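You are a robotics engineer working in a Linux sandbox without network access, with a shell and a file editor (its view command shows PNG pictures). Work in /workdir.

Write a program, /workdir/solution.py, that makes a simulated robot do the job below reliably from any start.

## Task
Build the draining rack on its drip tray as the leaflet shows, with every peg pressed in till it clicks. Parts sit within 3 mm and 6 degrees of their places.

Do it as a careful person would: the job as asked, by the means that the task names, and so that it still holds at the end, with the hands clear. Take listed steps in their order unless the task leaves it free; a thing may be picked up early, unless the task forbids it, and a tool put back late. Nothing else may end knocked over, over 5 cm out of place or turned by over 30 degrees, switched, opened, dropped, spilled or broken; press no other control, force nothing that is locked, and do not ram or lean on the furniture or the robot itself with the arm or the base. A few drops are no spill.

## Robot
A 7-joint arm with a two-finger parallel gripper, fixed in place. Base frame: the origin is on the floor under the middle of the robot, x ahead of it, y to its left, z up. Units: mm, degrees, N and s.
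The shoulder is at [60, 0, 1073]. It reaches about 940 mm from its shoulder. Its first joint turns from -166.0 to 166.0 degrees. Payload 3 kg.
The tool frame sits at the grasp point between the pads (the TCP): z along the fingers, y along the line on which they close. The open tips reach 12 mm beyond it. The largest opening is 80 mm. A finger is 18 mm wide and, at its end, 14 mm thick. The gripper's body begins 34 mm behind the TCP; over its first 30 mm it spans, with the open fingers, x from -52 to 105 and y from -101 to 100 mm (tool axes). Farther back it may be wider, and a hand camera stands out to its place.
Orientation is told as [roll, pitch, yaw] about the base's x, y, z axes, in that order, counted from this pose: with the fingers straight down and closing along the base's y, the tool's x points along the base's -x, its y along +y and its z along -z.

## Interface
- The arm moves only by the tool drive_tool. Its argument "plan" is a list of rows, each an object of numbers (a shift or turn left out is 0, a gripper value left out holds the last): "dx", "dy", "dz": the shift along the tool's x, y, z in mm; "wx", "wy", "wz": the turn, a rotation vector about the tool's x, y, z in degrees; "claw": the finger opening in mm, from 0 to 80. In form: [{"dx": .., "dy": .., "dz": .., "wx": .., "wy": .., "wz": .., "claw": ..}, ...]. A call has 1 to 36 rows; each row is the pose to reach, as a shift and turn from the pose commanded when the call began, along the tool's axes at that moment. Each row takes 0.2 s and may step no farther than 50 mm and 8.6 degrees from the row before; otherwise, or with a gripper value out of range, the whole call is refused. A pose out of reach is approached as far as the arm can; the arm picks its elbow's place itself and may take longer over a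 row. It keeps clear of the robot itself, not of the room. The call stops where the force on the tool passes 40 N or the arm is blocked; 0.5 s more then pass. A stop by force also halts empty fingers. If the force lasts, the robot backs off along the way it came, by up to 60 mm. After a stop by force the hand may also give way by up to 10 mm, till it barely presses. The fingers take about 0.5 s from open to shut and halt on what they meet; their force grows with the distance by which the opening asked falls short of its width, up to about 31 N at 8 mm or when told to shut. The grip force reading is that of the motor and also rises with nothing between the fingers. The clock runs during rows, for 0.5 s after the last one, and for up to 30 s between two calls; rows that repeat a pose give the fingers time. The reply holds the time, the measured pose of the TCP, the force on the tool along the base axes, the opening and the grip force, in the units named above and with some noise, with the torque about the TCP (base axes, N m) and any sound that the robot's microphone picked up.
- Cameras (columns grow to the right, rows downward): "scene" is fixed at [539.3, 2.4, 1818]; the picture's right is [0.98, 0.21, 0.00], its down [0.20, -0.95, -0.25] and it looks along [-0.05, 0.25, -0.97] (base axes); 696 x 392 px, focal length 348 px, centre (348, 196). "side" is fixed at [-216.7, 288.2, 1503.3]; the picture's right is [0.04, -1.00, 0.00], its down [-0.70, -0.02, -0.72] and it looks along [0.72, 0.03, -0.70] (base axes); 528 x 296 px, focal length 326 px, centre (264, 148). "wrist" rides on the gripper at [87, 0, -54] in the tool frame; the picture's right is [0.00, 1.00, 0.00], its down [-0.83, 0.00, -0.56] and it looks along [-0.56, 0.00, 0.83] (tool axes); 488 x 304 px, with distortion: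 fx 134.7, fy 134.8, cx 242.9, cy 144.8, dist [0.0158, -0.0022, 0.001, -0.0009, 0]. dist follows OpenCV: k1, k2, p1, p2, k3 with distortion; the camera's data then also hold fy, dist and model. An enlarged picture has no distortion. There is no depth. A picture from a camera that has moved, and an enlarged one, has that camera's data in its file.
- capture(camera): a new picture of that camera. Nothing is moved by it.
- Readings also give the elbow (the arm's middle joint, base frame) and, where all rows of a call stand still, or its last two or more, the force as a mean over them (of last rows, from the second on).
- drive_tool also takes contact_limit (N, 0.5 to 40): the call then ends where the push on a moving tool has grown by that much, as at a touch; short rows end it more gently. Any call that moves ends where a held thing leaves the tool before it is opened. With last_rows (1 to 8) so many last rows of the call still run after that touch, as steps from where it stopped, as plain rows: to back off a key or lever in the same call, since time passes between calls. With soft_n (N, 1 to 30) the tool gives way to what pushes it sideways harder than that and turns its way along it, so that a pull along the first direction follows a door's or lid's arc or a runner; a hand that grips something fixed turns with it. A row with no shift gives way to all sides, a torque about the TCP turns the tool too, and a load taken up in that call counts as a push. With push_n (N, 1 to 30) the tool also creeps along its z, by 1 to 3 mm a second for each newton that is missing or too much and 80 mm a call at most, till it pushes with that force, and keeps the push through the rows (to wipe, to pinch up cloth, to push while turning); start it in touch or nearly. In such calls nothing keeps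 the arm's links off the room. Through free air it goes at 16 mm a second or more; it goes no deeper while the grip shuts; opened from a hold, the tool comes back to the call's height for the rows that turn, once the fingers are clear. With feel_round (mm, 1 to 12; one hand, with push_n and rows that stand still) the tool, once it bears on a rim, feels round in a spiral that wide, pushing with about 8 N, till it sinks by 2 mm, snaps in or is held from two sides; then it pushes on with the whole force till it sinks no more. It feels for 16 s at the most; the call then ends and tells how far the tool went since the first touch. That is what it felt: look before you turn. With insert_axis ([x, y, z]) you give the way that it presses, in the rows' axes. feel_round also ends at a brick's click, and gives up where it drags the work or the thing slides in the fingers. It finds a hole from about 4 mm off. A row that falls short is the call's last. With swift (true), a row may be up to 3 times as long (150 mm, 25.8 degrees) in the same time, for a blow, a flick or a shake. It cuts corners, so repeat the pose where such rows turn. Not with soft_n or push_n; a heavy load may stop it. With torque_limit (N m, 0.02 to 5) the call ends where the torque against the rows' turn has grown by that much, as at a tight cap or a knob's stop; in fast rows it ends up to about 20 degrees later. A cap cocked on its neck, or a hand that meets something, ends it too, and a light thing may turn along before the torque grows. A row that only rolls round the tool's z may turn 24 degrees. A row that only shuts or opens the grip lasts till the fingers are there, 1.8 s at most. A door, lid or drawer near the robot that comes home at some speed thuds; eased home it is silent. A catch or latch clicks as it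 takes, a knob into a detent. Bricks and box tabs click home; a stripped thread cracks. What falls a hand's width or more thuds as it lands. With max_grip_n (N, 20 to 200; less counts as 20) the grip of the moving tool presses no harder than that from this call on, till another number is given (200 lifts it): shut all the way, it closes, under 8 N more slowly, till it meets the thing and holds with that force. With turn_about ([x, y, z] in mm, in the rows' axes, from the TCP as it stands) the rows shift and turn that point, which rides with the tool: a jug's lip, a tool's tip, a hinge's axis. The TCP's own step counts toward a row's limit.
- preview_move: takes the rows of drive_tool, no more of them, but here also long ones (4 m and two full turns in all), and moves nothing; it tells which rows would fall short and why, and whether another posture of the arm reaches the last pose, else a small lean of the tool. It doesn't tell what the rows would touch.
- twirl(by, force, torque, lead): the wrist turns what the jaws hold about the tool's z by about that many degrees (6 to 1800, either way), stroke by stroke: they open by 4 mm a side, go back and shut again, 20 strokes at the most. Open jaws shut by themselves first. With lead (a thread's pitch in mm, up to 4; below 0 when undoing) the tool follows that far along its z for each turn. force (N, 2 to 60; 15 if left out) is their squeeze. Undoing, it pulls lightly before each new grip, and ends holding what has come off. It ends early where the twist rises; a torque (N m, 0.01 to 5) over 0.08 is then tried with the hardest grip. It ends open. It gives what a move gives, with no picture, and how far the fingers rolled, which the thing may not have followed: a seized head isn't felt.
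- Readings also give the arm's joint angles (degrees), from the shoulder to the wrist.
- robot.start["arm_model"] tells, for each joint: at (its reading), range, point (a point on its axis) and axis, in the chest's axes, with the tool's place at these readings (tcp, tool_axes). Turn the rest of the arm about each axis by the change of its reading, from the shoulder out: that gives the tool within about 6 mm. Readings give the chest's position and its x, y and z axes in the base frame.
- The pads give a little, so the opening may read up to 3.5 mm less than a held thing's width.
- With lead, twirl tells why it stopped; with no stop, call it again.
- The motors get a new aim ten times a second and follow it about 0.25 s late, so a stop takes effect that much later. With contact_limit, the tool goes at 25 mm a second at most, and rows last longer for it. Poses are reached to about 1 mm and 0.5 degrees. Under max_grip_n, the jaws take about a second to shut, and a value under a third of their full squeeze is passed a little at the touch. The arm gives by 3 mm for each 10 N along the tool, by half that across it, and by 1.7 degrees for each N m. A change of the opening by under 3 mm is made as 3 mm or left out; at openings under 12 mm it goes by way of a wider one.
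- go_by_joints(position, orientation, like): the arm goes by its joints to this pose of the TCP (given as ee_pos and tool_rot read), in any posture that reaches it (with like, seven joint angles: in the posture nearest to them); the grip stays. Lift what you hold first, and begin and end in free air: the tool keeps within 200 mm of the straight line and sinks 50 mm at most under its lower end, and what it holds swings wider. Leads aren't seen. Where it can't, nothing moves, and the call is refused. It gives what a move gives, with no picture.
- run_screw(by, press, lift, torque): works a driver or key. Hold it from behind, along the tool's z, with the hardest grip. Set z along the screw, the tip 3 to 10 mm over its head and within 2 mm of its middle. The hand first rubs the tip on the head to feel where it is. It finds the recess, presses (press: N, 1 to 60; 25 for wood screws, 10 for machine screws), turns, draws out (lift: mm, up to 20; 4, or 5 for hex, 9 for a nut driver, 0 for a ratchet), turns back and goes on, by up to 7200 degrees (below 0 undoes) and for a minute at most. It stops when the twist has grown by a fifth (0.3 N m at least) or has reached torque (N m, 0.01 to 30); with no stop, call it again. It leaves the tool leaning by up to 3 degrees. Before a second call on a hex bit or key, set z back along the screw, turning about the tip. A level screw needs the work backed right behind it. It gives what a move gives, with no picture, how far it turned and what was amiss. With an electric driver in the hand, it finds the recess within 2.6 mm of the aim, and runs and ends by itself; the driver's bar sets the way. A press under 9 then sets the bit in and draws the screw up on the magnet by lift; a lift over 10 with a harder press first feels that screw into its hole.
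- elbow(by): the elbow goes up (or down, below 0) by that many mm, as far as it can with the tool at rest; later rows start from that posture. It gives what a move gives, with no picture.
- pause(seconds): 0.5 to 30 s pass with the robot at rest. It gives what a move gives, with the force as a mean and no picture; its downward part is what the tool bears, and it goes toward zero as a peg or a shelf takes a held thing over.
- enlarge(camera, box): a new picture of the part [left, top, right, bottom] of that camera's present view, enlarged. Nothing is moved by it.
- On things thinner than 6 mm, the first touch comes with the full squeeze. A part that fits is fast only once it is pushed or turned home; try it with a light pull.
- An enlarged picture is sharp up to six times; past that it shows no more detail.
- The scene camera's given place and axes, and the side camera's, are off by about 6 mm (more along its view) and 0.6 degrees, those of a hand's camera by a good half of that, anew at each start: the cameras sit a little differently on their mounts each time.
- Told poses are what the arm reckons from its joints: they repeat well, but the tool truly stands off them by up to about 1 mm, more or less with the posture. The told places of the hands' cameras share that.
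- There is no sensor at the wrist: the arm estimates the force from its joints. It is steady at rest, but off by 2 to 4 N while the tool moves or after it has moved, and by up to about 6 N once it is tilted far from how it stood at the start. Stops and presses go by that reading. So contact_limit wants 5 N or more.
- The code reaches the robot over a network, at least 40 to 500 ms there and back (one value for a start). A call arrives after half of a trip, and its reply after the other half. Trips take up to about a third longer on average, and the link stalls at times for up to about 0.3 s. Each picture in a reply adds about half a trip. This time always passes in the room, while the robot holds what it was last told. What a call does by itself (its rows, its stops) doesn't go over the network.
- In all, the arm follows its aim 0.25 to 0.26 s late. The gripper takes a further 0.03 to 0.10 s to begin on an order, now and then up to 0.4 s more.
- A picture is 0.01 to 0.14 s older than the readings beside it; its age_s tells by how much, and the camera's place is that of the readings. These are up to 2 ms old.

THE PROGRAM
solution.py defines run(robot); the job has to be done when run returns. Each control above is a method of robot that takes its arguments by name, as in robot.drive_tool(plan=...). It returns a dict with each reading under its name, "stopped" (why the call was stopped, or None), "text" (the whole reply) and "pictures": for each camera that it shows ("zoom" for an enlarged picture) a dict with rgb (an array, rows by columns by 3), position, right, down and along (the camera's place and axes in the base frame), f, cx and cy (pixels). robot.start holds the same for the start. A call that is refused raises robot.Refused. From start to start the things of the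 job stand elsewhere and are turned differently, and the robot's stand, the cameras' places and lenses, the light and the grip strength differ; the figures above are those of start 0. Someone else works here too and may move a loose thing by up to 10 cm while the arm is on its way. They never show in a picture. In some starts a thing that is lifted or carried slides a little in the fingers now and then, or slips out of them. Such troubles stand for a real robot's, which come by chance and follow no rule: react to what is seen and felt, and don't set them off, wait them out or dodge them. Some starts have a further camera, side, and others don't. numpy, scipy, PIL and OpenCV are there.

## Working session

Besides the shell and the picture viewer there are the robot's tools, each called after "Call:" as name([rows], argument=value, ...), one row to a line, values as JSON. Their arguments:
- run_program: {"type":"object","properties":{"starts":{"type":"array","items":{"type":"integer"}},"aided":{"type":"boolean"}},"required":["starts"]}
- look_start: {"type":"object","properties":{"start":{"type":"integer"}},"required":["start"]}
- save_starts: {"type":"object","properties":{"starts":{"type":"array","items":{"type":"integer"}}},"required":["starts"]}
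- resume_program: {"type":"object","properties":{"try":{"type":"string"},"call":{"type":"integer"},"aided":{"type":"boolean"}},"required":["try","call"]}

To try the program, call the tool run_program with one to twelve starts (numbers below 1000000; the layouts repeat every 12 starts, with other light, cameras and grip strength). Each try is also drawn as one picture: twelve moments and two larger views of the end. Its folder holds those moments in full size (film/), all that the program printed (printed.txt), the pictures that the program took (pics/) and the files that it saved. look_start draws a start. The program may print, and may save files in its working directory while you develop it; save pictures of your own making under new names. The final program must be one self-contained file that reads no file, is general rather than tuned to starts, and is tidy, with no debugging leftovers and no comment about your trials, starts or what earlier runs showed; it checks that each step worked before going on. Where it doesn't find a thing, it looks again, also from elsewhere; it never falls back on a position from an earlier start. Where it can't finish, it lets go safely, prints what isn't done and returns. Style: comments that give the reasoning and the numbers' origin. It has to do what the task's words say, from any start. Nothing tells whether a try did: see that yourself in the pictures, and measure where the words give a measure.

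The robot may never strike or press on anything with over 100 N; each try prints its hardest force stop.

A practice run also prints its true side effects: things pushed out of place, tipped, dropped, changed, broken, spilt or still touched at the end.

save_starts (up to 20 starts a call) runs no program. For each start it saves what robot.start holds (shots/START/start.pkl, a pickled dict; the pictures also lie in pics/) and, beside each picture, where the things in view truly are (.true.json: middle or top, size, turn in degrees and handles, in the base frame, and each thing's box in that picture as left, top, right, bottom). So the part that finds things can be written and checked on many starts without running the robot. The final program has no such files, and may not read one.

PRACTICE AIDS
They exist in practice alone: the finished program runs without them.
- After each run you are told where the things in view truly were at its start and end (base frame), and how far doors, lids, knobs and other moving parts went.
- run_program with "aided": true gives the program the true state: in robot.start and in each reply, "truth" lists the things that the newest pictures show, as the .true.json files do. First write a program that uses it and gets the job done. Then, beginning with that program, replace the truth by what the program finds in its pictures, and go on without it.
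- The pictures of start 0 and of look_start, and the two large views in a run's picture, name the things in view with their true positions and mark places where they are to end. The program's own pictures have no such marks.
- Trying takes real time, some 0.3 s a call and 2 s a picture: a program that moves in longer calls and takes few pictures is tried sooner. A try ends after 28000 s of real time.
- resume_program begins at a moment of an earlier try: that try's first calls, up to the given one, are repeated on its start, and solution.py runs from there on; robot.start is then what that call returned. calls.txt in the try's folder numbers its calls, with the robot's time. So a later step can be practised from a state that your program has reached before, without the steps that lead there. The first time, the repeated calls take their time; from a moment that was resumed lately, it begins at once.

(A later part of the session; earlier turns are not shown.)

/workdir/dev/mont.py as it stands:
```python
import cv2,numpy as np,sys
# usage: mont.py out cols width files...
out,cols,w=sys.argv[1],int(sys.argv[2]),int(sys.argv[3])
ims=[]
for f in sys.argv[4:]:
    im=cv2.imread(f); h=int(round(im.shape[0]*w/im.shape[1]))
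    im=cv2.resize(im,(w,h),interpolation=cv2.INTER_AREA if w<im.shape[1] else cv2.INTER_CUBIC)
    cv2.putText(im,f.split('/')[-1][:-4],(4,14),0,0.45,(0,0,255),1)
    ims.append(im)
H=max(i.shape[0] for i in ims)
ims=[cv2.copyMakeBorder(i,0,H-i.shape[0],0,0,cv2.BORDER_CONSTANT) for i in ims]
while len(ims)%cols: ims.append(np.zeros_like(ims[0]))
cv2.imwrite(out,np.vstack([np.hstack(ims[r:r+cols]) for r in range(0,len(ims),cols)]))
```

```bash
cd /workdir; ls runs/054_start18009 | head -80; grep -n -i -E "pot" runs/054_start18009/log.txt | cut -c1-220 | tail -40; cat dev/lib.py
```

```text
calls.txt
dump.pkl
film
film.png
log.txt
pics
printed.txt
solution.py
v001_pot.jpg
v002_divider.jpg
v003_rail.jpg
v004_rail.jpg
v005_bearer.jpg
v006_bearer.jpg
v007_bearer.jpg
v008_hold.jpg
v009_bearer.jpg
v010_bearer.jpg
v011_hold.jpg
v012_bearer.jpg
v013_rail.jpg
v014_hold.jpg
v015_rail.jpg
v016_rail.jpg
v017_tray.jpg
v018_bearer.jpg
v019_bearer.jpg
v020_rail.jpg
v021_rail.jpg
v022_hold.jpg
v023_rail.jpg
v024_rail.jpg
v025_platepeg.jpg
v026_hold.jpg
v027_platepeg.jpg
v028_hold.jpg
v029_platepeg.jpg
v030_hold.jpg
v031_platepeg.jpg
v032_hold.jpg
v033_platepeg.jpg
v034_hold.jpg
v035_platepeg.jpg
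v036_hold.jpg
v037_platepeg.jpg
v038_hold.jpg
v039_platepeg.jpg
v040_hold.jpg
v041_pot.jpg
v042_pot.jpg
v043_pot.jpg
v044_pot.jpg
v045_pot.jpg
v046_pot.jpg
v047_pot.jpg
v048_end.jpg
v049_end.jpg
6: 31    38 cands pot [('0.64', [475, 39, 36]), ('0.42', [487, 46, 27])]
7: 35    44   see pot True [474.3  39.1  38. ] up[-0.0, -0.0, 1.0] s0.87 d0.87 n789 c0.57 ERR[-0.6 -0.6 -1.1] tilt 0/0 v001_pot
138:458   548 BRING pot seat 12
139:463   553   see pot True [474.3  39.1  38. ] up[-0.0, -0.0, 1.0] s0.86 d0.87 n790 c0.57 ERR[-0.6 -0.7 -1.1] tilt 0/0 v041_pot
140:464   553 PLAN pot lean 30>30 grip [-0.  0. 28.] open 79 FINAL [173.  45.  45.] up[0.0, 0.0, 1.0]
141:476   564 DROP pot 0.0
143:480   572   see pot False [375.3  46.9  38.1] up[-0.0, -0.0, 1.0] s0.42 d0.41 n833 c0.28 ERR[-28.9  44.   -1. ] tilt 0/0 v042_pot
144:484   575 cands pot [('0.24', [467, 45, 22]), ('0.16', [481, 28, 27])]
145:488   580 cands pot [('0.34', [431, 46, 26]), ('0.29', [390, 11, 23]), ('0.27', [468, 66, 24])]
146:492   586   see pot False [434.7  50.   20.5] up[-1.0, -0.0, 0.0] s0.47 d0.47 n536 c0.35 ERR[ 15.2   4.2 -18.6] tilt 90/0 v043_pot
148:505   598 cands pot []
149:509   625   see pot False [ 94.7 244.2   5.5] up[-1.0, -0.0, -0.0] s0.50 d0.51 n345 c0.52 ERR[-87.1 382.1 -33.6] tilt 90/0 v044_pot
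150:517   633   see pot False [-56.5  -2.1  27.4] up[-1.0, -0.0, -0.0] s0.58 d0.57 n763 c0.44 ERR[-368.3  315.4  -11.7] tilt 90/0 v045_pot
151:525   641   see pot False [-165.2  214.5    5.4] up[-0.97, 0.26, -0.0] s0.63 d0.59 n830 c0.49 ERR[-291.5  545.3  -33.7] tilt 90/0 v046_pot
152:537   654 cands pot [('0.31', [-40, -145, 29]), ('0.17', [-159, -189, 15]), ('0.15', [-14, -259, 7]), ('0.15', [-76, -193, 23])]
153:545   686   see pot True [  8.6 235.2   5.7] up[-1.0, 0.0, -0.0] s0.65 d0.60 n796 c0.53 ERR[-154.2  436.7  -33.4] tilt 90/0 v047_pot
154:548   690   END? pot 0.43 v048_end
155:552   695   END? pot 1.07 v049_end
158:553   695 TROUBLE ('there is no way to take a pot',) [-150.   178.6  118.3] up[-0.0, 0.0, -1.0] [51.7, 67.7, -7.4, 40.6, 7.2, 72.0, -5.0] ['0.36']
# loads the sections as one module for offline tests
import types,glob,sys,pickle,json,time
import numpy as np
S=types.ModuleType('sol'); sys.modules['sol']=S
exec(compile(''.join(open(f).read() for f in sorted(glob.glob('/workdir/src/p[0-9]_*.py'))),'sol','exec'),S.__dict__)
globals().update({k:v for k,v in S.__dict__.items() if not k.startswith('__')})
np.set_printoptions(precision=2,suppress=True,linewidth=170)
ORG={0:(534.7,336.1),1:(463.7,477.1),2:(534.7,477.1),3:(534.7,477.1),4:(569.7,371.1),9:(569.7,371.1),5:(428.7,371.1),6:(534.7,407.1),7:(463.7,407.1),8:(569.7,442.1),10:(499.7,301.1),11:(499.7,301.1)}
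def true_tray(n): return pose((*ORG[n%12],752),-45*Z)
KIND={'short bearer':BEARER,'peg rail':RAIL,'plate peg':PEG,'tall glass peg':TALL_PEG,'cutlery pot':POT,'cutlery divider':DIVIDER}
def true_pose(t):
    T=pose(t['centre'],t['yaw']*Z); n=t['name']
    if t['tilt']==90: T=T@about(X,-90)
    elif t['tilt']==95: T=pose(t['centre'],-10*Z)@about(Y,95.5)@about(Z,45)
    elif t['tilt']==18: T=T@about(X,18)
    elif t['tilt']==11: T=T@about(Y,11)
    return T
def truths(n):
    th={}
    for f in glob.glob(f'/workdir/shots/{n%12}/pics/*.true.json'):
        for t in json.load(open(f))['things']: th[(t['name'],tuple(t['centre']))]=t
    return [t for t in th.values() if t['name'] in KIND]
class FakeRobot:
    def __init__(s,n): s.start=pickle.load(open(f'/workdir/shots/{n}/start.pkl','rb'))
def load8(n):
    sh=pickle.load(open(f'/workdir/runs/008_start{n}/shots.pkl','rb'))[0]; cam=Camera(); V={}
    for s in sh:
        V.setdefault(s['tag'],[]).append(View(s,cam if s['cam']=='wrist' else Camera(),frame(s['ee'][1].T,s['ee'][0]),s['width']))
    return V,cam
def draw(items,name='/workdir/dev/a.png',cols=3,w=480):
    ims=[]
    for view,things,*txt in items:
        k=w/view.size[0]; im=cv2.resize(view.rgb.astype(np.uint8),(w,int(w*.625)),interpolation=cv2.INTER_CUBIC); ky=int(w*.625)/view.size[1]
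        for shape,T in things:
            Tc=inv(view.pose)@T; p,_,_=outline(view,shape,Tc)
            for q in view.project(apply(Tc,p)): cv2.circle(im,(int((q[0]+.5)*k),int((q[1]+.5)*ky)),0,(255,0,255),1)
        if txt: cv2.putText(im,str(txt[0]),(4,14),0,.45,(255,0,0),1)
        ims.append(im)
    while len(ims)%cols: ims.append(np.zeros_like(ims[0]))
    cv2.imwrite(name,np.vstack([np.hstack(ims[i:i+cols]) for i in range(0,len(ims),cols)])[...,::-1])
def xyzr(T): return np.r_[T[:3,3],turn_of(T)]
def load_run(path):
    D=pickle.load(open(f'/workdir/runs/{path}/dump.pkl','rb')); cam=Camera(); cam.mount,cam.white=D['mount'],D['white']
    return {c:View(p,cam,T,w) for c,p,T,w in D['views']},D
def pegs(tray): return [Part(PEG,tray@pose((u,v,33))) for v in HOLDER_PLATE_V for u in HOLDER_U]+[Part(TALL_PEG,tray@pose((u,95,58))) for u in HOLDER_U]
def show(ims,cols=3,w=480,name='/workdir/dev/a.png'):
    out=[]
    for im in ims:
        if im.ndim==2: im=np.repeat(im[...,None]*255,3,2)
        out.append(cv2.resize(im.astype(np.uint8),(w,int(w*.625)),interpolation=cv2.INTER_AREA))
    while len(out)%cols: out.append(np.zeros_like(out[0]))
    cv2.imwrite(name,np.vstack([np.hstack(out[i:i+cols]) for i in range(0,len(out),cols)])[...,::-1])
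```

```bash
cd /workdir; sed -n 138,160p runs/054_start18009/log.txt | cut -c1-250; python3 dev/mont.py dev/a.png 3 480 runs/054_start18009/v04[2-9]*.jpg; cat dev/tail.py | head -150
```

```text
458   548 BRING pot seat 12
463   553   see pot True [474.3  39.1  38. ] up[-0.0, -0.0, 1.0] s0.86 d0.87 n790 c0.57 ERR[-0.6 -0.7 -1.1] tilt 0/0 v041_pot
464   553 PLAN pot lean 30>30 grip [-0.  0. 28.] open 79 FINAL [173.  45.  45.] up[0.0, 0.0, 1.0]
476   564 DROP pot 0.0
476   569 TROUBLE ('it slipped out of the fingers',) [366.5  41.3 175.4] up[-0.45, -0.01, -0.89] [0.4, 45.8, 11.5, 81.6, -1.9, 27.4, -15.9] ['0.94']
480   572   see pot False [375.3  46.9  38.1] up[-0.0, -0.0, 1.0] s0.42 d0.41 n833 c0.28 ERR[-28.9  44.   -1. ] tilt 0/0 v042_pot
484   575 cands pot [('0.24', [467, 45, 22]), ('0.16', [481, 28, 27])]
488   580 cands pot [('0.34', [431, 46, 26]), ('0.29', [390, 11, 23]), ('0.27', [468, 66, 24])]
492   586   see pot False [434.7  50.   20.5] up[-1.0, -0.0, 0.0] s0.47 d0.47 n536 c0.35 ERR[ 15.2   4.2 -18.6] tilt 90/0 v043_pot
502   594   SQUARE [ 29.   4.  29. 119.  -2.  58.   2.] [ 55.   3.   3. 119.  -0.  58.   0.] None
505   598 cands pot []
509   625   see pot False [ 94.7 244.2   5.5] up[-1.0, -0.0, -0.0] s0.50 d0.51 n345 c0.52 ERR[-87.1 382.1 -33.6] tilt 90/0 v044_pot
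517   633   see pot False [-56.5  -2.1  27.4] up[-1.0, -0.0, -0.0] s0.58 d0.57 n763 c0.44 ERR[-368.3  315.4  -11.7] tilt 90/0 v045_pot
525   641   see pot False [-165.2  214.5    5.4] up[-0.97, 0.26, -0.0] s0.63 d0.59 n830 c0.49 ERR[-291.5  545.3  -33.7] tilt 90/0 v046_pot
537   654 cands pot [('0.31', [-40, -145, 29]), ('0.17', [-159, -189, 15]), ('0.15', [-14, -259, 7]), ('0.15', [-76, -193, 23])]
545   686   see pot True [  8.6 235.2   5.7] up[-1.0, 0.0, -0.0] s0.65 d0.60 n796 c0.53 ERR[-154.2  436.7  -33.4] tilt 90/0 v047_pot
548   690   END? pot 0.43 v048_end
552   695   END? pot 1.07 v049_end
553   695 PLAN none
553   695 PLAN none
553   695 TROUBLE ('there is no way to take a pot',) [-150.   178.6  118.3] up[-0.0, 0.0, -1.0] [51.7, 67.7, -7.4, 40.6, 7.2, 72.0, -5.0] ['0.36']
555   699 END real 511 s, cpu 120 s


# ======== development tail: logs what the program does (not part of the final program) ========
import pickle as _pk, time as _tm, traceback as _tb, functools as _ft
np.set_printoptions(precision=1, suppress=True, linewidth=200)
_DROP = {}
_DROP0 = {'bearer': .1, 'rail': .1, 'plate peg': .4, 'tall peg': .5, 'pot': .5, 'divider': .5}
_L = {'f': None, 'job': None, 'n': 0, 'truth': None, 'views': [], 'calls': 0}
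def _log(*a): print('%3d %5.0f' % (_L['calls'], _L['job'].arm.state['clock']), *a, file=_L['f'], flush=True)
def _loc(T):
    tr = _L['job'].tray
    T = T if tr is None else inv(tr) @ T
    return '%s up%s' % (T[:3, 3], T[2, :3].round(2).tolist())
_NAMES = {'bearer': 'short bearer', 'rail': 'peg rail', 'plate peg': 'plate peg', 'tall peg': 'tall glass peg', 'pot': 'cutlery pot', 'divider': 'cutlery divider'}
def _err(kind, T):
    c = [t for t in _L['truth'] or [] if t['name'] == _NAMES[kind.name]]
    if not c: return ''
    t = min(c, key=lambda t: norm(T[:3, 3] - t['centre']))
    yaw = ' yaw %.1f/%.0f' % ((np.degrees(np.arctan2(T[1, 0], T[0, 0])) + 90) % 90 - 45, (t['yaw'] + 90) % 90 - 45) if kind is DIVIDER else ''
    return 'ERR%s tilt %.0f/%.0f' % (T[:3, 3] - t['centre'], angle(T[:3, 2], Z), t['tilt']) + yaw
def _draw(views, shape, T, tag):
    ims = []
    for v in views:
        im = v.rgb.astype(np.uint8).copy(); Tc = inv(v.pose) @ T
        for q in v.project(apply(Tc, outline(v, shape, Tc)[0])): im[int(q[1] + .5), int(q[0] + .5)] = (255, 0, 255)
        ims.append(im)
    _L['n'] += 1; name = 'v%03d_%s' % (_L['n'], tag.replace(' ', ''))
    cv2.imwrite(name + '.jpg', np.hstack(ims)[..., ::-1], [1, 92]); return name
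class _Robot:
    def __init__(s, r): s._r = r; s.start = r.start; s.Refused = r.Refused
    def __getattr__(s, k):
        f = getattr(s._r, k)
        def g(**kw):
            j = _L['job']; drop = False
            if _DROP and k == 'drive_tool' and j:
                if not (j.arm.holding and j.load): _L['when'] = None
                else:
                    part = j.load[0]; rg = _L.setdefault('rng', np.random.default_rng(_DROP.get('seed', 0) + int(next(iter(s.start['pictures'].values()))['rgb'].sum())))
                    if _L.get('when') is None:
                        _L['when'] = int(rg.integers(2, _DROP.get('rows', 16))) if rg.random() < _DROP.get(part.kind.name, 0) and getattr(part, 'dropped', 0) < _DROP.get('most', 1) else 10 ** 6
                    if _L['when'] < len(kw['plan']):
                        drop = True; part.dropped = getattr(part, 'dropped', 0) + 1; n = _L['when']; _L['when'] = 10 ** 6
                        kw = dict(plan=kw['plan'][:n] + [dict(x, claw=min(80, j.arm.width + 14)) for x in (kw['plan'][n:] + kw['plan'][-1:] * 2)[:3]])
                    _L['when'] -= len(kw['plan'])
            r = f(**kw); _L['calls'] += 1
            if drop:
                f(plan=[dict(dz=0)] * 2); r = dict(f(plan=[dict(claw=0)] * 3), stopped='dropped'); _L['calls'] += 2; _log('DROP', part.kind.name, r['width'])
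            if r.get('truth') is not None: _L['truth'] = r['truth']
            _L.setdefault('joints', []).append(r.get('joint angles'))
            if k == 'go_by_joints': _log('  SQUARE', np.round(_L['job'].arm.state['joint angles']), np.round(r['joint angles']), r['stopped'])
            if k == 'enlarge': _L['views'].append((_L['calls'], r['pictures']['zoom'], _L['job'].arm.pose, _L['job'].arm.width))
            if k == 'drive_tool':
                x = [l[:110] for l in r['text'].split('\n') if l.split(':')[0] not in ('clock','ee_pos','tool_rot','wrist_force','moment','width','grasp_force','joint angles','elbow','chest position','chest axes',"joints allow a turn about the tool's z of",'truth','mean force','stops so far')]
                x = ['TOUCH' if 'changed by as much' in l else l for l in x]
                if x or abs(r['wrist_force'][2]) > 6: _log('      ', [o for o in kw if o != 'plan'], 'z', r['ee_pos'][2], 'F', r['wrist_force'], 'w', r['width'], x)
            return r
        return g
def _wrap(owner, name, after):
    f = owner[name] if isinstance(owner, dict) else getattr(owner, name)
    @_ft.wraps(f)
    def g(*a, **k):
        r = f(*a, **k); after(r, *a); return r
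    if isinstance(owner, dict): owner[name] = g
    else: setattr(owner, name, g)
def _there(r, views, shape, T, m):
    kind = [k for k in (BEARER, *RAILS, PEG, TALL_PEG, POT, DIVIDER) if k.shape is shape or k is DIVIDER][0]
    _log('  see', kind.name, r, _loc(T), 's%.2f d%.2f n%d c%.2f' % (m.support, m.detail, m.length, contrast(views, shape, T, T[None], 1.5)[0]), _err(kind, T), _draw(views, shape, T, kind.name))
_wrap(globals(), 'is_there', _there)
_wrap(globals(), 'match_tray', lambda r, *a: _log('match %.2f' % r[0], r[1][:3, 3], turn_of(r[1])))
_wrap(globals(), 'calibrate', lambda r, v, *a: _log('calib', r[0][:3, 3], '%.2f s%.2f' % (turn_of(r[0])[2], r[1].support), v[0].camera.mount[:3, 3], turn_of(v[0].camera.mount), v[0].camera.white))
_wrap(globals(), 'candidates', lambda r, v, kind, *a: _log('cands', kind.name, [('%.2f' % s, (inv(_L['job'].tray) @ T)[:3, 3].round().astype(int).tolist()) for T, s in sorted(r, key=lambda x: -x[1])[:4]]))
_wrap(Planner, 'plan', lambda r, s, part, *a: _log('PLAN none') if r is None else _log('PLAN', part.kind.name, 'lean %.0f>%.0f' % (angle(r.pick[:3, 2], -Z), angle((r.target @ inv(r.in_hand))[:3, 2], -Z)), 'grip', inv(r.in_hand)[:3, 3], 'open', r.opening, 'FINAL' if r.final else 'VIA', _loc(r.target)))
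_wrap(Planner, 'shove', lambda r, *a: r and _log('SHOVE', _loc(r[0]), r[1] @ _L['job'].tray[:3, :3]))
_wrap(Job, 'obstacles', lambda r, *a: _log('OBSTACLES', [(p.kind.name, _loc(p.pose)[:22]) for p in r]))
_tt = Job.track_tray
def _track(s):
    j, before = s.jostled, s.tray; _tt(s)
    if j: _log('  TRAY', (inv(before) @ s.tray)[:3, 3], _last['s'][-1:], _draw(_last['views'], FITTINGS, s.tray, 'tray'))
Job.track_tray = _track
_last = {}
_L['rec'] = []
_wrap(Job, 'shoot', lambda r, *a: setattr(r, 'call', _L['calls']))
def _rec(what):
    def f(r, views, kind, *a):
        _L['rec'].append(dict(what=what, calls=[v.call for v in views], kind=kind.name, guess=a[0] if what == 'measure' else None,
            parts=[(p.kind.name, p.pose) for p in _L['job'].parts], truth=[t for t in _L['truth'] or [] if t['name'] == _NAMES[kind.name]]))
    return f
_wrap(globals(), 'measure', _rec('measure')); _wrap(globals(), 'candidates', _rec('candidates'))
_fp = fit_pose
def fit_pose(views, shape, *a, **k):
    r = _fp(views, shape, *a, **k); _last['views'] = views; _last.setdefault('s', []).append('%.2f' % r[1].support); return r
_wrap(globals(), 'measure_hold', lambda r, *a: _last.update(m=r[1]))
_ch = Job.check_hold
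def _check_hold(s):
    before = s.load[1]; _last['s'] = []; v, m = _ch(s); part, now = s.load; T = s.arm.pose @ now
    _L['rec'].append(dict(what='hold', calls=[v.call], kind=part.kind.name, guess=s.arm.pose @ before, truth=[t for t in _L['truth'] or [] if t['name'] == _NAMES[part.kind.name]]))
    _log('  hold', 'd', (now - before)[:3, 3], turn_of(now @ inv(before)), 's%.2f d%.2f fits%d' % (m.support, m.detail, len(_last['s']) - 9), 'n', m.length, 'w', s.arm.width, _err(part.kind, T), 'EXP' + _err(part.kind, s.arm.pose @ before)[3:], _draw(_last['views'], part.kind.shape, T, 'hold')); return v, m
Job.check_hold = _check_hold
def _miss(r, v, kind, held, seat):
    _L['rec'].append(dict(what='miss', calls=[v.call], kind=kind.name, held=held, seat=seat, truth=[t for t in _L['truth'] or [] if t['name'] == _NAMES[kind.name]]))
    _log('  MISS foot-hole', (kind.foot(r[0]) - kind.foot(seat))[:2] @ _L['job'].tray[:2, :2], 'd%.2f' % r[1].detail, _err(kind, r[0]), _draw([v], kind.shape, r[0], 'miss'))
_wrap(globals(), 'measure_miss', _miss)
def _crisp(r, v, T):
    _L['rec'].append(dict(what='end', calls=[v.call], guess=T)); _log('  END? %.2f' % r, _draw([v], PEG.shape, T, 'end'))
_wrap(globals(), 'footness', _crisp)
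_bd = Job.bear_down
def _bear(s, tool, short, force):
    arm, steps, slide = s.arm, [], s.arm.slide
    def note(): steps.append((arm.pose, arm.aim, arm.state['wrist_force'], arm.clicked))
    def noted(*a, **k): r = slide(*a, **k); note(); return r
    note(); arm.slide = noted
    try: return _bd(s, tool, short, force)
    finally:
        del arm.slide
        if s.load: _L['rec'].append(dict(what='press', calls=[_L['calls']], kind=s.load[0].kind.name, in_hand=s.load[1], tool=tool, short=short, steps=steps))
Job.bear_down = _bear
_wrap(Job, 'rock', lambda r, s, tool, short, pull: _log('  ROCK', r, pull @ about(Z, s.arm.bearing(tool[:3, 3]))[:3, :3], 'left %.1f' % (s.arm.pose[2, 3] - tool[2, 3])))
_wrap(globals(), 'mouth_shade', lambda r, v, T: abs(T[2, 2]) < .9 and _log('  END? pot %.2f' % r, _draw(v, POT.shape, T, 'end')))
_cy = Job.carry
def _carry(s, way, touching):
    f, zs = s.arm.follow, []
    def g(p, *a): zs.append(p[:, 2, 3] - s.tray[2, 3]); return f(p, *a)
    s.arm.follow = g
    try: r = _cy(s, way, touching)
    finally: del s.arm.follow
    _log('  CARRY', r, zs and max(zs, key=len).round().astype(int).tolist()); return r
Job.carry = _carry
_ti = Trouble.__init__
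def _trouble(s, *a):
    _ti(s, *a); _log('TROUBLE', a, _loc(_L['job'].arm.pose), _L['job'].arm.state['joint angles'], _last.get('s', [])[-1:])
Trouble.__init__ = _trouble
_ji = Job.__init__
def _job_init(s, r): _ji(s, r); _L['job'] = s
Job.__init__ = _job_init
_KINDS = [BEARER, *RAILS, PEG, TALL_PEG, POT, DIVIDER]
def _state(j):
    return dict(tray=j.tray.tolist(), parts=[(_KINDS.index(p.kind), p.pose.tolist(), p.seated, p.strayed) for p in j.parts],
                seats=[None if s.part is None else j.parts.index(s.part) if s.part in j.parts else -1 for s in j.seats]) if j.tray is not None else None
_br = Job.bring
def _bring(s, part, *a, **k):
    _L.setdefault('states', {})[_L['calls']] = _state(s); _log('BRING', part.kind.name, 'aside' if not a or a[0] is None else 'seat %d' % s.seats.index(a[0])); return _br(s, part, *a, **k)
Job.bring = _bring
_run = run
def run(robot):
    _L['f'] = open('log.txt', 'w'); t = _tm.time()
    try: _run(_Robot(robot))
    except Exception: print(_tb.format_exc()[-400:]); print(_tb.format_exc(), file=_L['f'], flush=True)
    finally:
        j = _L['job']; _log('END real %.0f s, cpu %.0f s' % (_tm.time() - t, _tm.process_time()))
        _pk.dump(dict(joints=_L['joints'], rec=_L['rec'], views=_L['views'], tray=j.tray, mount=j.camera.mount, white=j.camera.white, parts=[(p.kind.name, p.pose) for p in j.parts], states=_L.get('states')), open('dump.pkl', 'wb'))
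```

View /workdir/dev/a.png

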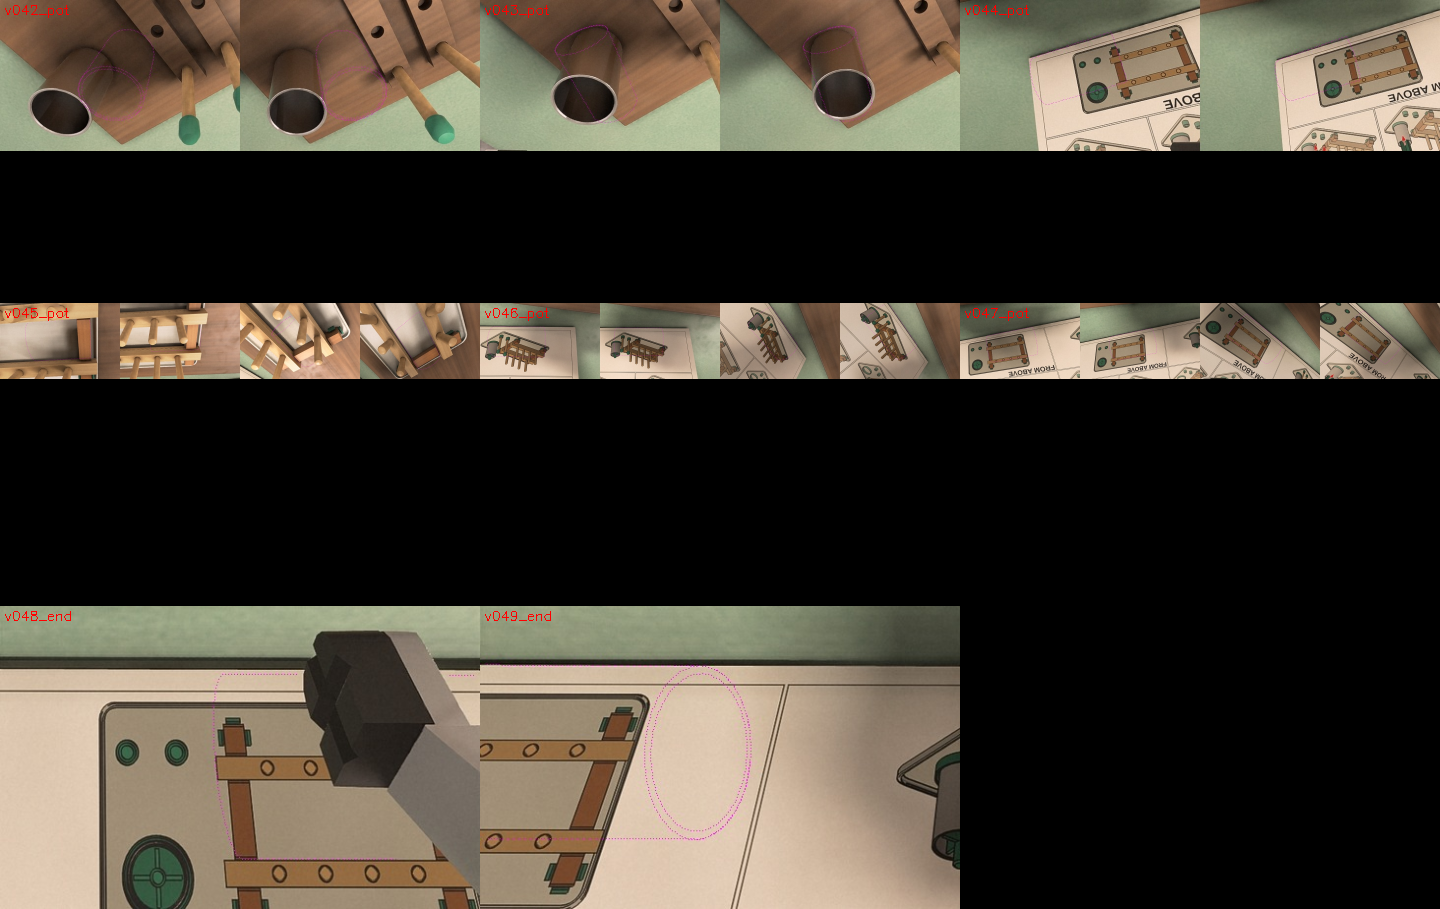

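```bash
cd /workdir; sed -n 1,250p src/p4_vision.py
```

```text
# --------------------------------------------------------------------------------------------- vision

# Each material is a line in the plane of log(red / green) and log(green / blue), from glare to deep
# shade, with the tray taken as white. They were read off wrist pictures under varied light.
MATERIALS = {
    "board": [(0.09, 0.00), (0.24, 0.20)],
    "table": [(-0.17, 0.12), (-0.13, 0.03), (-0.05, -0.02)],
    "grey": [(0.00, 0.00), (0.00, -0.08)],  # the tray, and the pot, which is "dark" inside
    "green": [(-0.40, 0.13), (-0.90, 0.22)],
    "pale wood": [(0.01, 0.10), (0.10, 0.22), (0.20, 0.29), (0.32, 0.52)],
    "red wood": [(0.27, 0.27), (0.40, 0.42), (0.50, 0.60)],
}


def sigmoid(x):
    return 0.5 + 0.5 * np.tanh(x / 2)


def sample(image, pixels):
    """The image's values at a two-dimensional array of pixel places."""
    pixels = pixels.astype(np.float32)
    return cv2.remap(image, pixels[..., 0], pixels[..., 1], cv2.INTER_LINEAR, borderMode=cv2.BORDER_REPLICATE)


class Camera:
    """What is learnt about a camera: how it truly sits against its told pose, and its colour cast."""

    def __init__(self):
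        self.mount, self.white = pose(), np.full(3, 215.0)


class View:
    """An enlarged, so undistorted, picture; for the wrist camera with the tool's pose and opening."""

    def __init__(self, picture, camera, tool=None, opening=None):
        self.rgb = picture["rgb"].astype(np.float32)
        self.size = np.array(self.rgb.shape[1::-1])
        self.f, self.centre = picture["f"], np.array([picture["cx"], picture["cy"]]) - 0.5
        self.told = frame([picture["right"], picture["down"], picture["along"]], picture["position"])
        self.camera, self.tool, self.opening = camera, tool, opening
        self.depths, self.likeness = None, {}

    @property
    def pose(self):
        return self.told @ self.camera.mount

    def project(self, points):
        """Pixels of points in the camera's frame."""
        return self.centre + self.f * points[..., :2] / np.maximum(points[..., 2:], 1)

    def cells(self, points, border=0):
        """The row and column of each point, and whether it lies in the picture."""
        pixels = self.project(points)
        inside = ((pixels >= border) & (pixels <= self.size - 1 - border)).all(-1) & (points[..., 2] > 10)
        pixels = np.clip(pixels + 0.5, 0, self.size - 1).astype(int)
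        return (pixels[..., 1], pixels[..., 0]), inside

    def cover(self, parts=()):
        """Notes for each pixel how far off the hand or one of these parts is there."""
        body = HAND.skin(3)
        hand = np.vstack([both_fingers(FINGER.skin(1.5), self.opening), body[body[:, 0] < 30]])
        points = np.vstack([apply(self.tool, hand)] + [apply(p.pose, p.kind.shape.skin(1.5)) for p in parts])
        points = apply(inv(self.pose), points)
        cells, inside = self.cells(points)
        depths = np.full(self.rgb.shape[:2], np.inf, np.float32)
        np.minimum.at(depths, (cells[0][inside], cells[1][inside]), points[inside, 2])
        size = 2 * int(self.f / 110) + 3  # closes the gaps between the points, from 100 mm on
        self.depths = cv2.erode(depths, np.ones((size, size), np.uint8))

    def like(self, colour):
        """How much each pixel looks like this material, from 0 to 1."""
        if not self.likeness:
            white = self.camera.white
            logs = np.log(cv2.GaussianBlur(self.rgb, (0, 0), 0.8) * (white[1] / white).astype(np.float32) + 4)
            tint = (logs[..., 0] - logs[..., 1]) + 1j * (logs[..., 1] - logs[..., 2])
            gaps = {}
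            for name, line in MATERIALS.items():
                line = [complex(*point) for point in line]
                gaps[name] = np.min([abs(tint - a - (b - a) * np.clip(((tint - a) / (b - a)).real, 0, 1))
                                     for a, b in zip(line, line[1:])], axis=0)
            for name, gap in gaps.items():
                rival = np.min([g for other, g in gaps.items() if other != name], axis=0)
                self.likeness[name] = sigmoid((rival - gap) / 0.02).astype(np.float32)
            self.likeness["dark"] = self.likeness["grey"] * sigmoid((np.log(0.5 * white[1]) - logs[..., 1]) / 0.12)
            washed_out = sigmoid((self.rgb[..., :2].min(2) - 247) / 2)  # glare leaves pale wood no colour
            self.likeness["pale wood"] = np.maximum(self.likeness["pale wood"], 0.6 * washed_out)
        return self.likeness[colour]


def clipped(corners, depths):
    """Points that span the part of a convex body in which these depths of its corners are above 0."""
    kept = depths > 0
    share = depths[kept, None] / (depths[kept, None] - depths[~kept])
    cuts = corners[kept, None] + share[..., None] * (corners[~kept] - corners[kept, None])
    return np.vstack([corners[kept], cuts.reshape(-1, 3)])


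def outline(view, shape, T):
    """Points about 3 pixels apart on the visible edges of a shape at the pose T in the camera's frame.

    Gives the points in the shape's frame, their outward normals in the picture and their inner colours.
    """
    eye = inv(T)[:3, 3]
    loops = [(corners, colour, False) for corners, colour in zip(shape.pieces, shape.colours)]
    loops += [(corners, colour, True) for corners, facing, colour in shape.marks
              if angle(facing, (eye - corners[0]) / norm(eye - corners[0])) < 78]
    body = np.zeros(view.rgb.shape[:2], np.uint8)
    found = [(np.zeros((0, 3)), np.zeros((0, 2)), np.zeros(0, object), np.zeros(0, bool))]
    for corners, colour, is_mark in loops:
        corners = clipped(corners, apply(T, corners)[:, 2] - 20)  # the end of a bar may lie behind the camera
        if not len(corners):
            continue
        seen = apply(T, corners)
        pixels = view.project(seen)
        a = cv2.convexHull(pixels.astype(np.float32), returnPoints=False)[:, 0]
        if not is_mark:
            cv2.fillConvexPoly(body, np.round(pixels[a] * 16).astype(np.int32), 1, shift=4)
        b = np.roll(a, -1)
        sides = pixels[b] - pixels[a]
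        lengths = norm(sides, axis=1) + 1e-9
        ends = np.cumsum(lengths)
        along = np.arange(1.5, ends[-1], 3)
        i = np.searchsorted(ends, along)
        near, far = (ends[i] - along) / seen[a[i], 2], (along - ends[i] + lengths[i]) / seen[b[i], 2]
        points = corners[a[i]] + (corners[b[i]] - corners[a[i]]) * (far / (near + far))[:, None]
        normals = sides[i, ::-1] * (1, -1) / lengths[i, None]
        found.append((points, normals, np.full(len(i), colour, object), np.full(len(i), is_mark)))
    points, normals, colours, marked = (np.concatenate(column) for column in zip(*found))
    seen = apply(T, points)
    cells, keep = view.cells(seen, border=5)
    beyond, _ = view.cells(seen + np.c_[normals, np.zeros(len(seen))] * seen[:, 2:] * 2.5 / view.f)
    keep &= marked | (body[beyond] == 0)  # where two pieces meet there is no edge
    if view.depths is not None:
        keep &= view.depths[cells] > seen[:, 2] - 6
    return points[keep], normals[keep], colours[keep]


def edges(view, pixels, normals, colours, reach):
    """The four best edges within reach along each normal: their offsets in pixels and their strengths."""
    steps = np.arange(-int(reach) - 3, int(reach) + 3.1, 0.5)
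    lines = pixels[:, None] + steps[:, None] * normals[:, None]
    sideways = (normals[:, ::-1] * (1, -1))[:, None]
    profile = sum(sample(view.rgb, lines + k * sideways) for k in (-1, 0, 1)) / 3
    slope = 2 * gaussian_filter1d(profile, 1.8, axis=1, order=1)
    steep = norm(slope, axis=2)
    strength = np.tanh(norm(slope / (profile + 25), axis=2) / 0.08)
    for colour in set(colours) - {None}:  # an edge counts more where the part's own colour ends
        mine = colours == colour
        ending = -2 * gaussian_filter1d(sample(view.like(colour), lines[mine]), 3, axis=1, order=1)
        strength[mine] *= 0.4 + 0.6 * np.tanh(np.maximum(ending, -0.03) / 0.1)
    before, after = np.roll(steep, 1, 1), np.roll(steep, -1, 1)
    strength *= (steep >= before) & (steep > after) & (abs(steps) <= reach)
    offsets = steps + np.clip(0.25 * (before - after) / (before - 2 * steep + after - 1e-6), -0.5, 0.5)
    best = np.argsort(-strength, axis=1)[:, :4]
    return np.take_along_axis(offsets, best, 1), np.take_along_axis(strength, best, 1)


@dataclass
class Match:
    values: np.ndarray
    support: float  # the share of the visible outline that lies on an edge of the picture
    length: int     # points on the visible outline
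    detail: float   # as support, but ends and notches, which alone fix some value, count as much as long sides

    @property
    def quality(self):
        return (self.support + self.detail) / 2


def fit(scene, doubt, reaches):
    """Finds the values that lay outlines on the pictures' edges.

    scene(values) lists (view, shape, pose in that camera's frame). doubt is how far each value may be
    expected to lie from 0, and reaches how far edges are sought in each round, in mm.
    """
    doubt = np.array(doubt, float)
    values = np.zeros(len(doubt))
    for reach in reaches:
        varied = [scene(values + step) for step in 0.01 * np.eye(len(values))]
        found = []
        for k, (view, shape, T) in enumerate(scene(values)):
            points, normals, colours = outline(view, shape, T)
            if len(points) < 5:
                continue
            seen = apply(T, points)
            pixels, scale = view.project(seen), view.f / np.median(seen[:, 2])
            slopes = [np.sum((view.project(apply(other[k][2], points)) - pixels) * normals, 1) / 0.01
                      for other in varied]
            span = np.clip(reach * scale, 2.5, 40)
            found.append((np.transpose(slopes), *edges(view, pixels, normals, colours, span),
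                          np.full(len(points), span), np.full(len(points), max(1.0, 0.6 * scale))))
        if not found:
            return Match(values, 0.0, 0, 0.0)
        slopes, offsets, strengths, spans, slack = (np.concatenate(column) for column in zip(*found))
        step, rows = np.zeros(len(values)), np.arange(len(slopes))
        for share in (0.8, 0.6, 0.45, 0.35, 0.3, 0.3):  # each point trusts the strong edge near the fit so far
            misses = offsets - (slopes @ step)[:, None]
            weights = strengths / (1 + (misses / (share * spans[:, None])) ** 2) ** 2
            choice = weights.argmax(1)
            weighted = slopes.T * weights[rows, choice] / 4  # neighbours err alike: taken as 2 pixels each
            step = np.linalg.solve(weighted @ slopes + np.diag(doubt ** -2),
                                   weighted @ offsets[rows, choice] - values / doubt ** 2)
        values = values + step
    misses = offsets - (slopes @ step)[:, None]
    hits = np.max(np.minimum(1, strengths / 0.3) * (abs(misses) < slack[:, None]), axis=1)
    leverage = np.sum(slopes @ inv(slopes.T @ slopes + np.diag(doubt ** -2)) * slopes, 1)
    return Match(values, hits.mean(), len(hits), np.average(hits, weights=leverage + 1e-9))


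def freedom(T, shifts, turns):
    """Six steps for nudged(): these shifts along T's axes and these turns about them."""
    return block_diag(T[:3, :3].T * np.array(shifts)[:, None], T[:3, :3].T * np.array(turns)[:, None])


def looseness(kind, T, size):
    """Steps that each move the part's outline by about size; a long part slides more easily lengthwise."""
    half = np.vstack(kind.shape.pieces).max(0)
    radii = np.sqrt(np.sum(half ** 2) - half ** 2)
    return freedom(T, size * np.maximum(1, half / 35), np.minimum(2 * size, np.degrees(size / radii)))


def fit_pose(views, shape, guess, steps, reaches=(4, 2.5, 1.5, 1)):
    """Fits a pose that may differ from the guess by about one of each of the steps."""
    steps = steps[steps.any(1)]
    cameras, count = [inv(view.pose) for view in views], len(steps)
    # The arm's told poses are up to 1 mm off, so each of several views may shift a little on its own.
    play = 0.4 * (len(views) > 1)

    def scene(values):
        T = nudged(guess, values[:count] @ steps)
        shifts = pose(play * values[count:].reshape(-1, 2) @ (X, Y))
        return [(view, shape, shift @ camera @ T) for view, camera, shift in zip(views, cameras, shifts)]

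    match = fit(scene, np.ones(count + 2 * len(views)), reaches)
    return nudged(guess, match.values[:count] @ steps), match


def contrast(views, shape, T, tries, gap):
    """For poses near T: how unlike the picture is gap mm inside and outside the outline, from 0 to 1."""
    total, count = np.zeros(len(tries)), 40  # what shows only a short piece of outline counts for less
    for view in views:
        camera = inv(view.pose)
        points, normals, colours = outline(view, shape, camera @ T)
        if len(points) < 5:
            continue
        every = len(points) // 120 + 1
        points, normals, colours = points[::every], normals[::every], colours[::every]
        seen = apply(camera @ tries, points)
```

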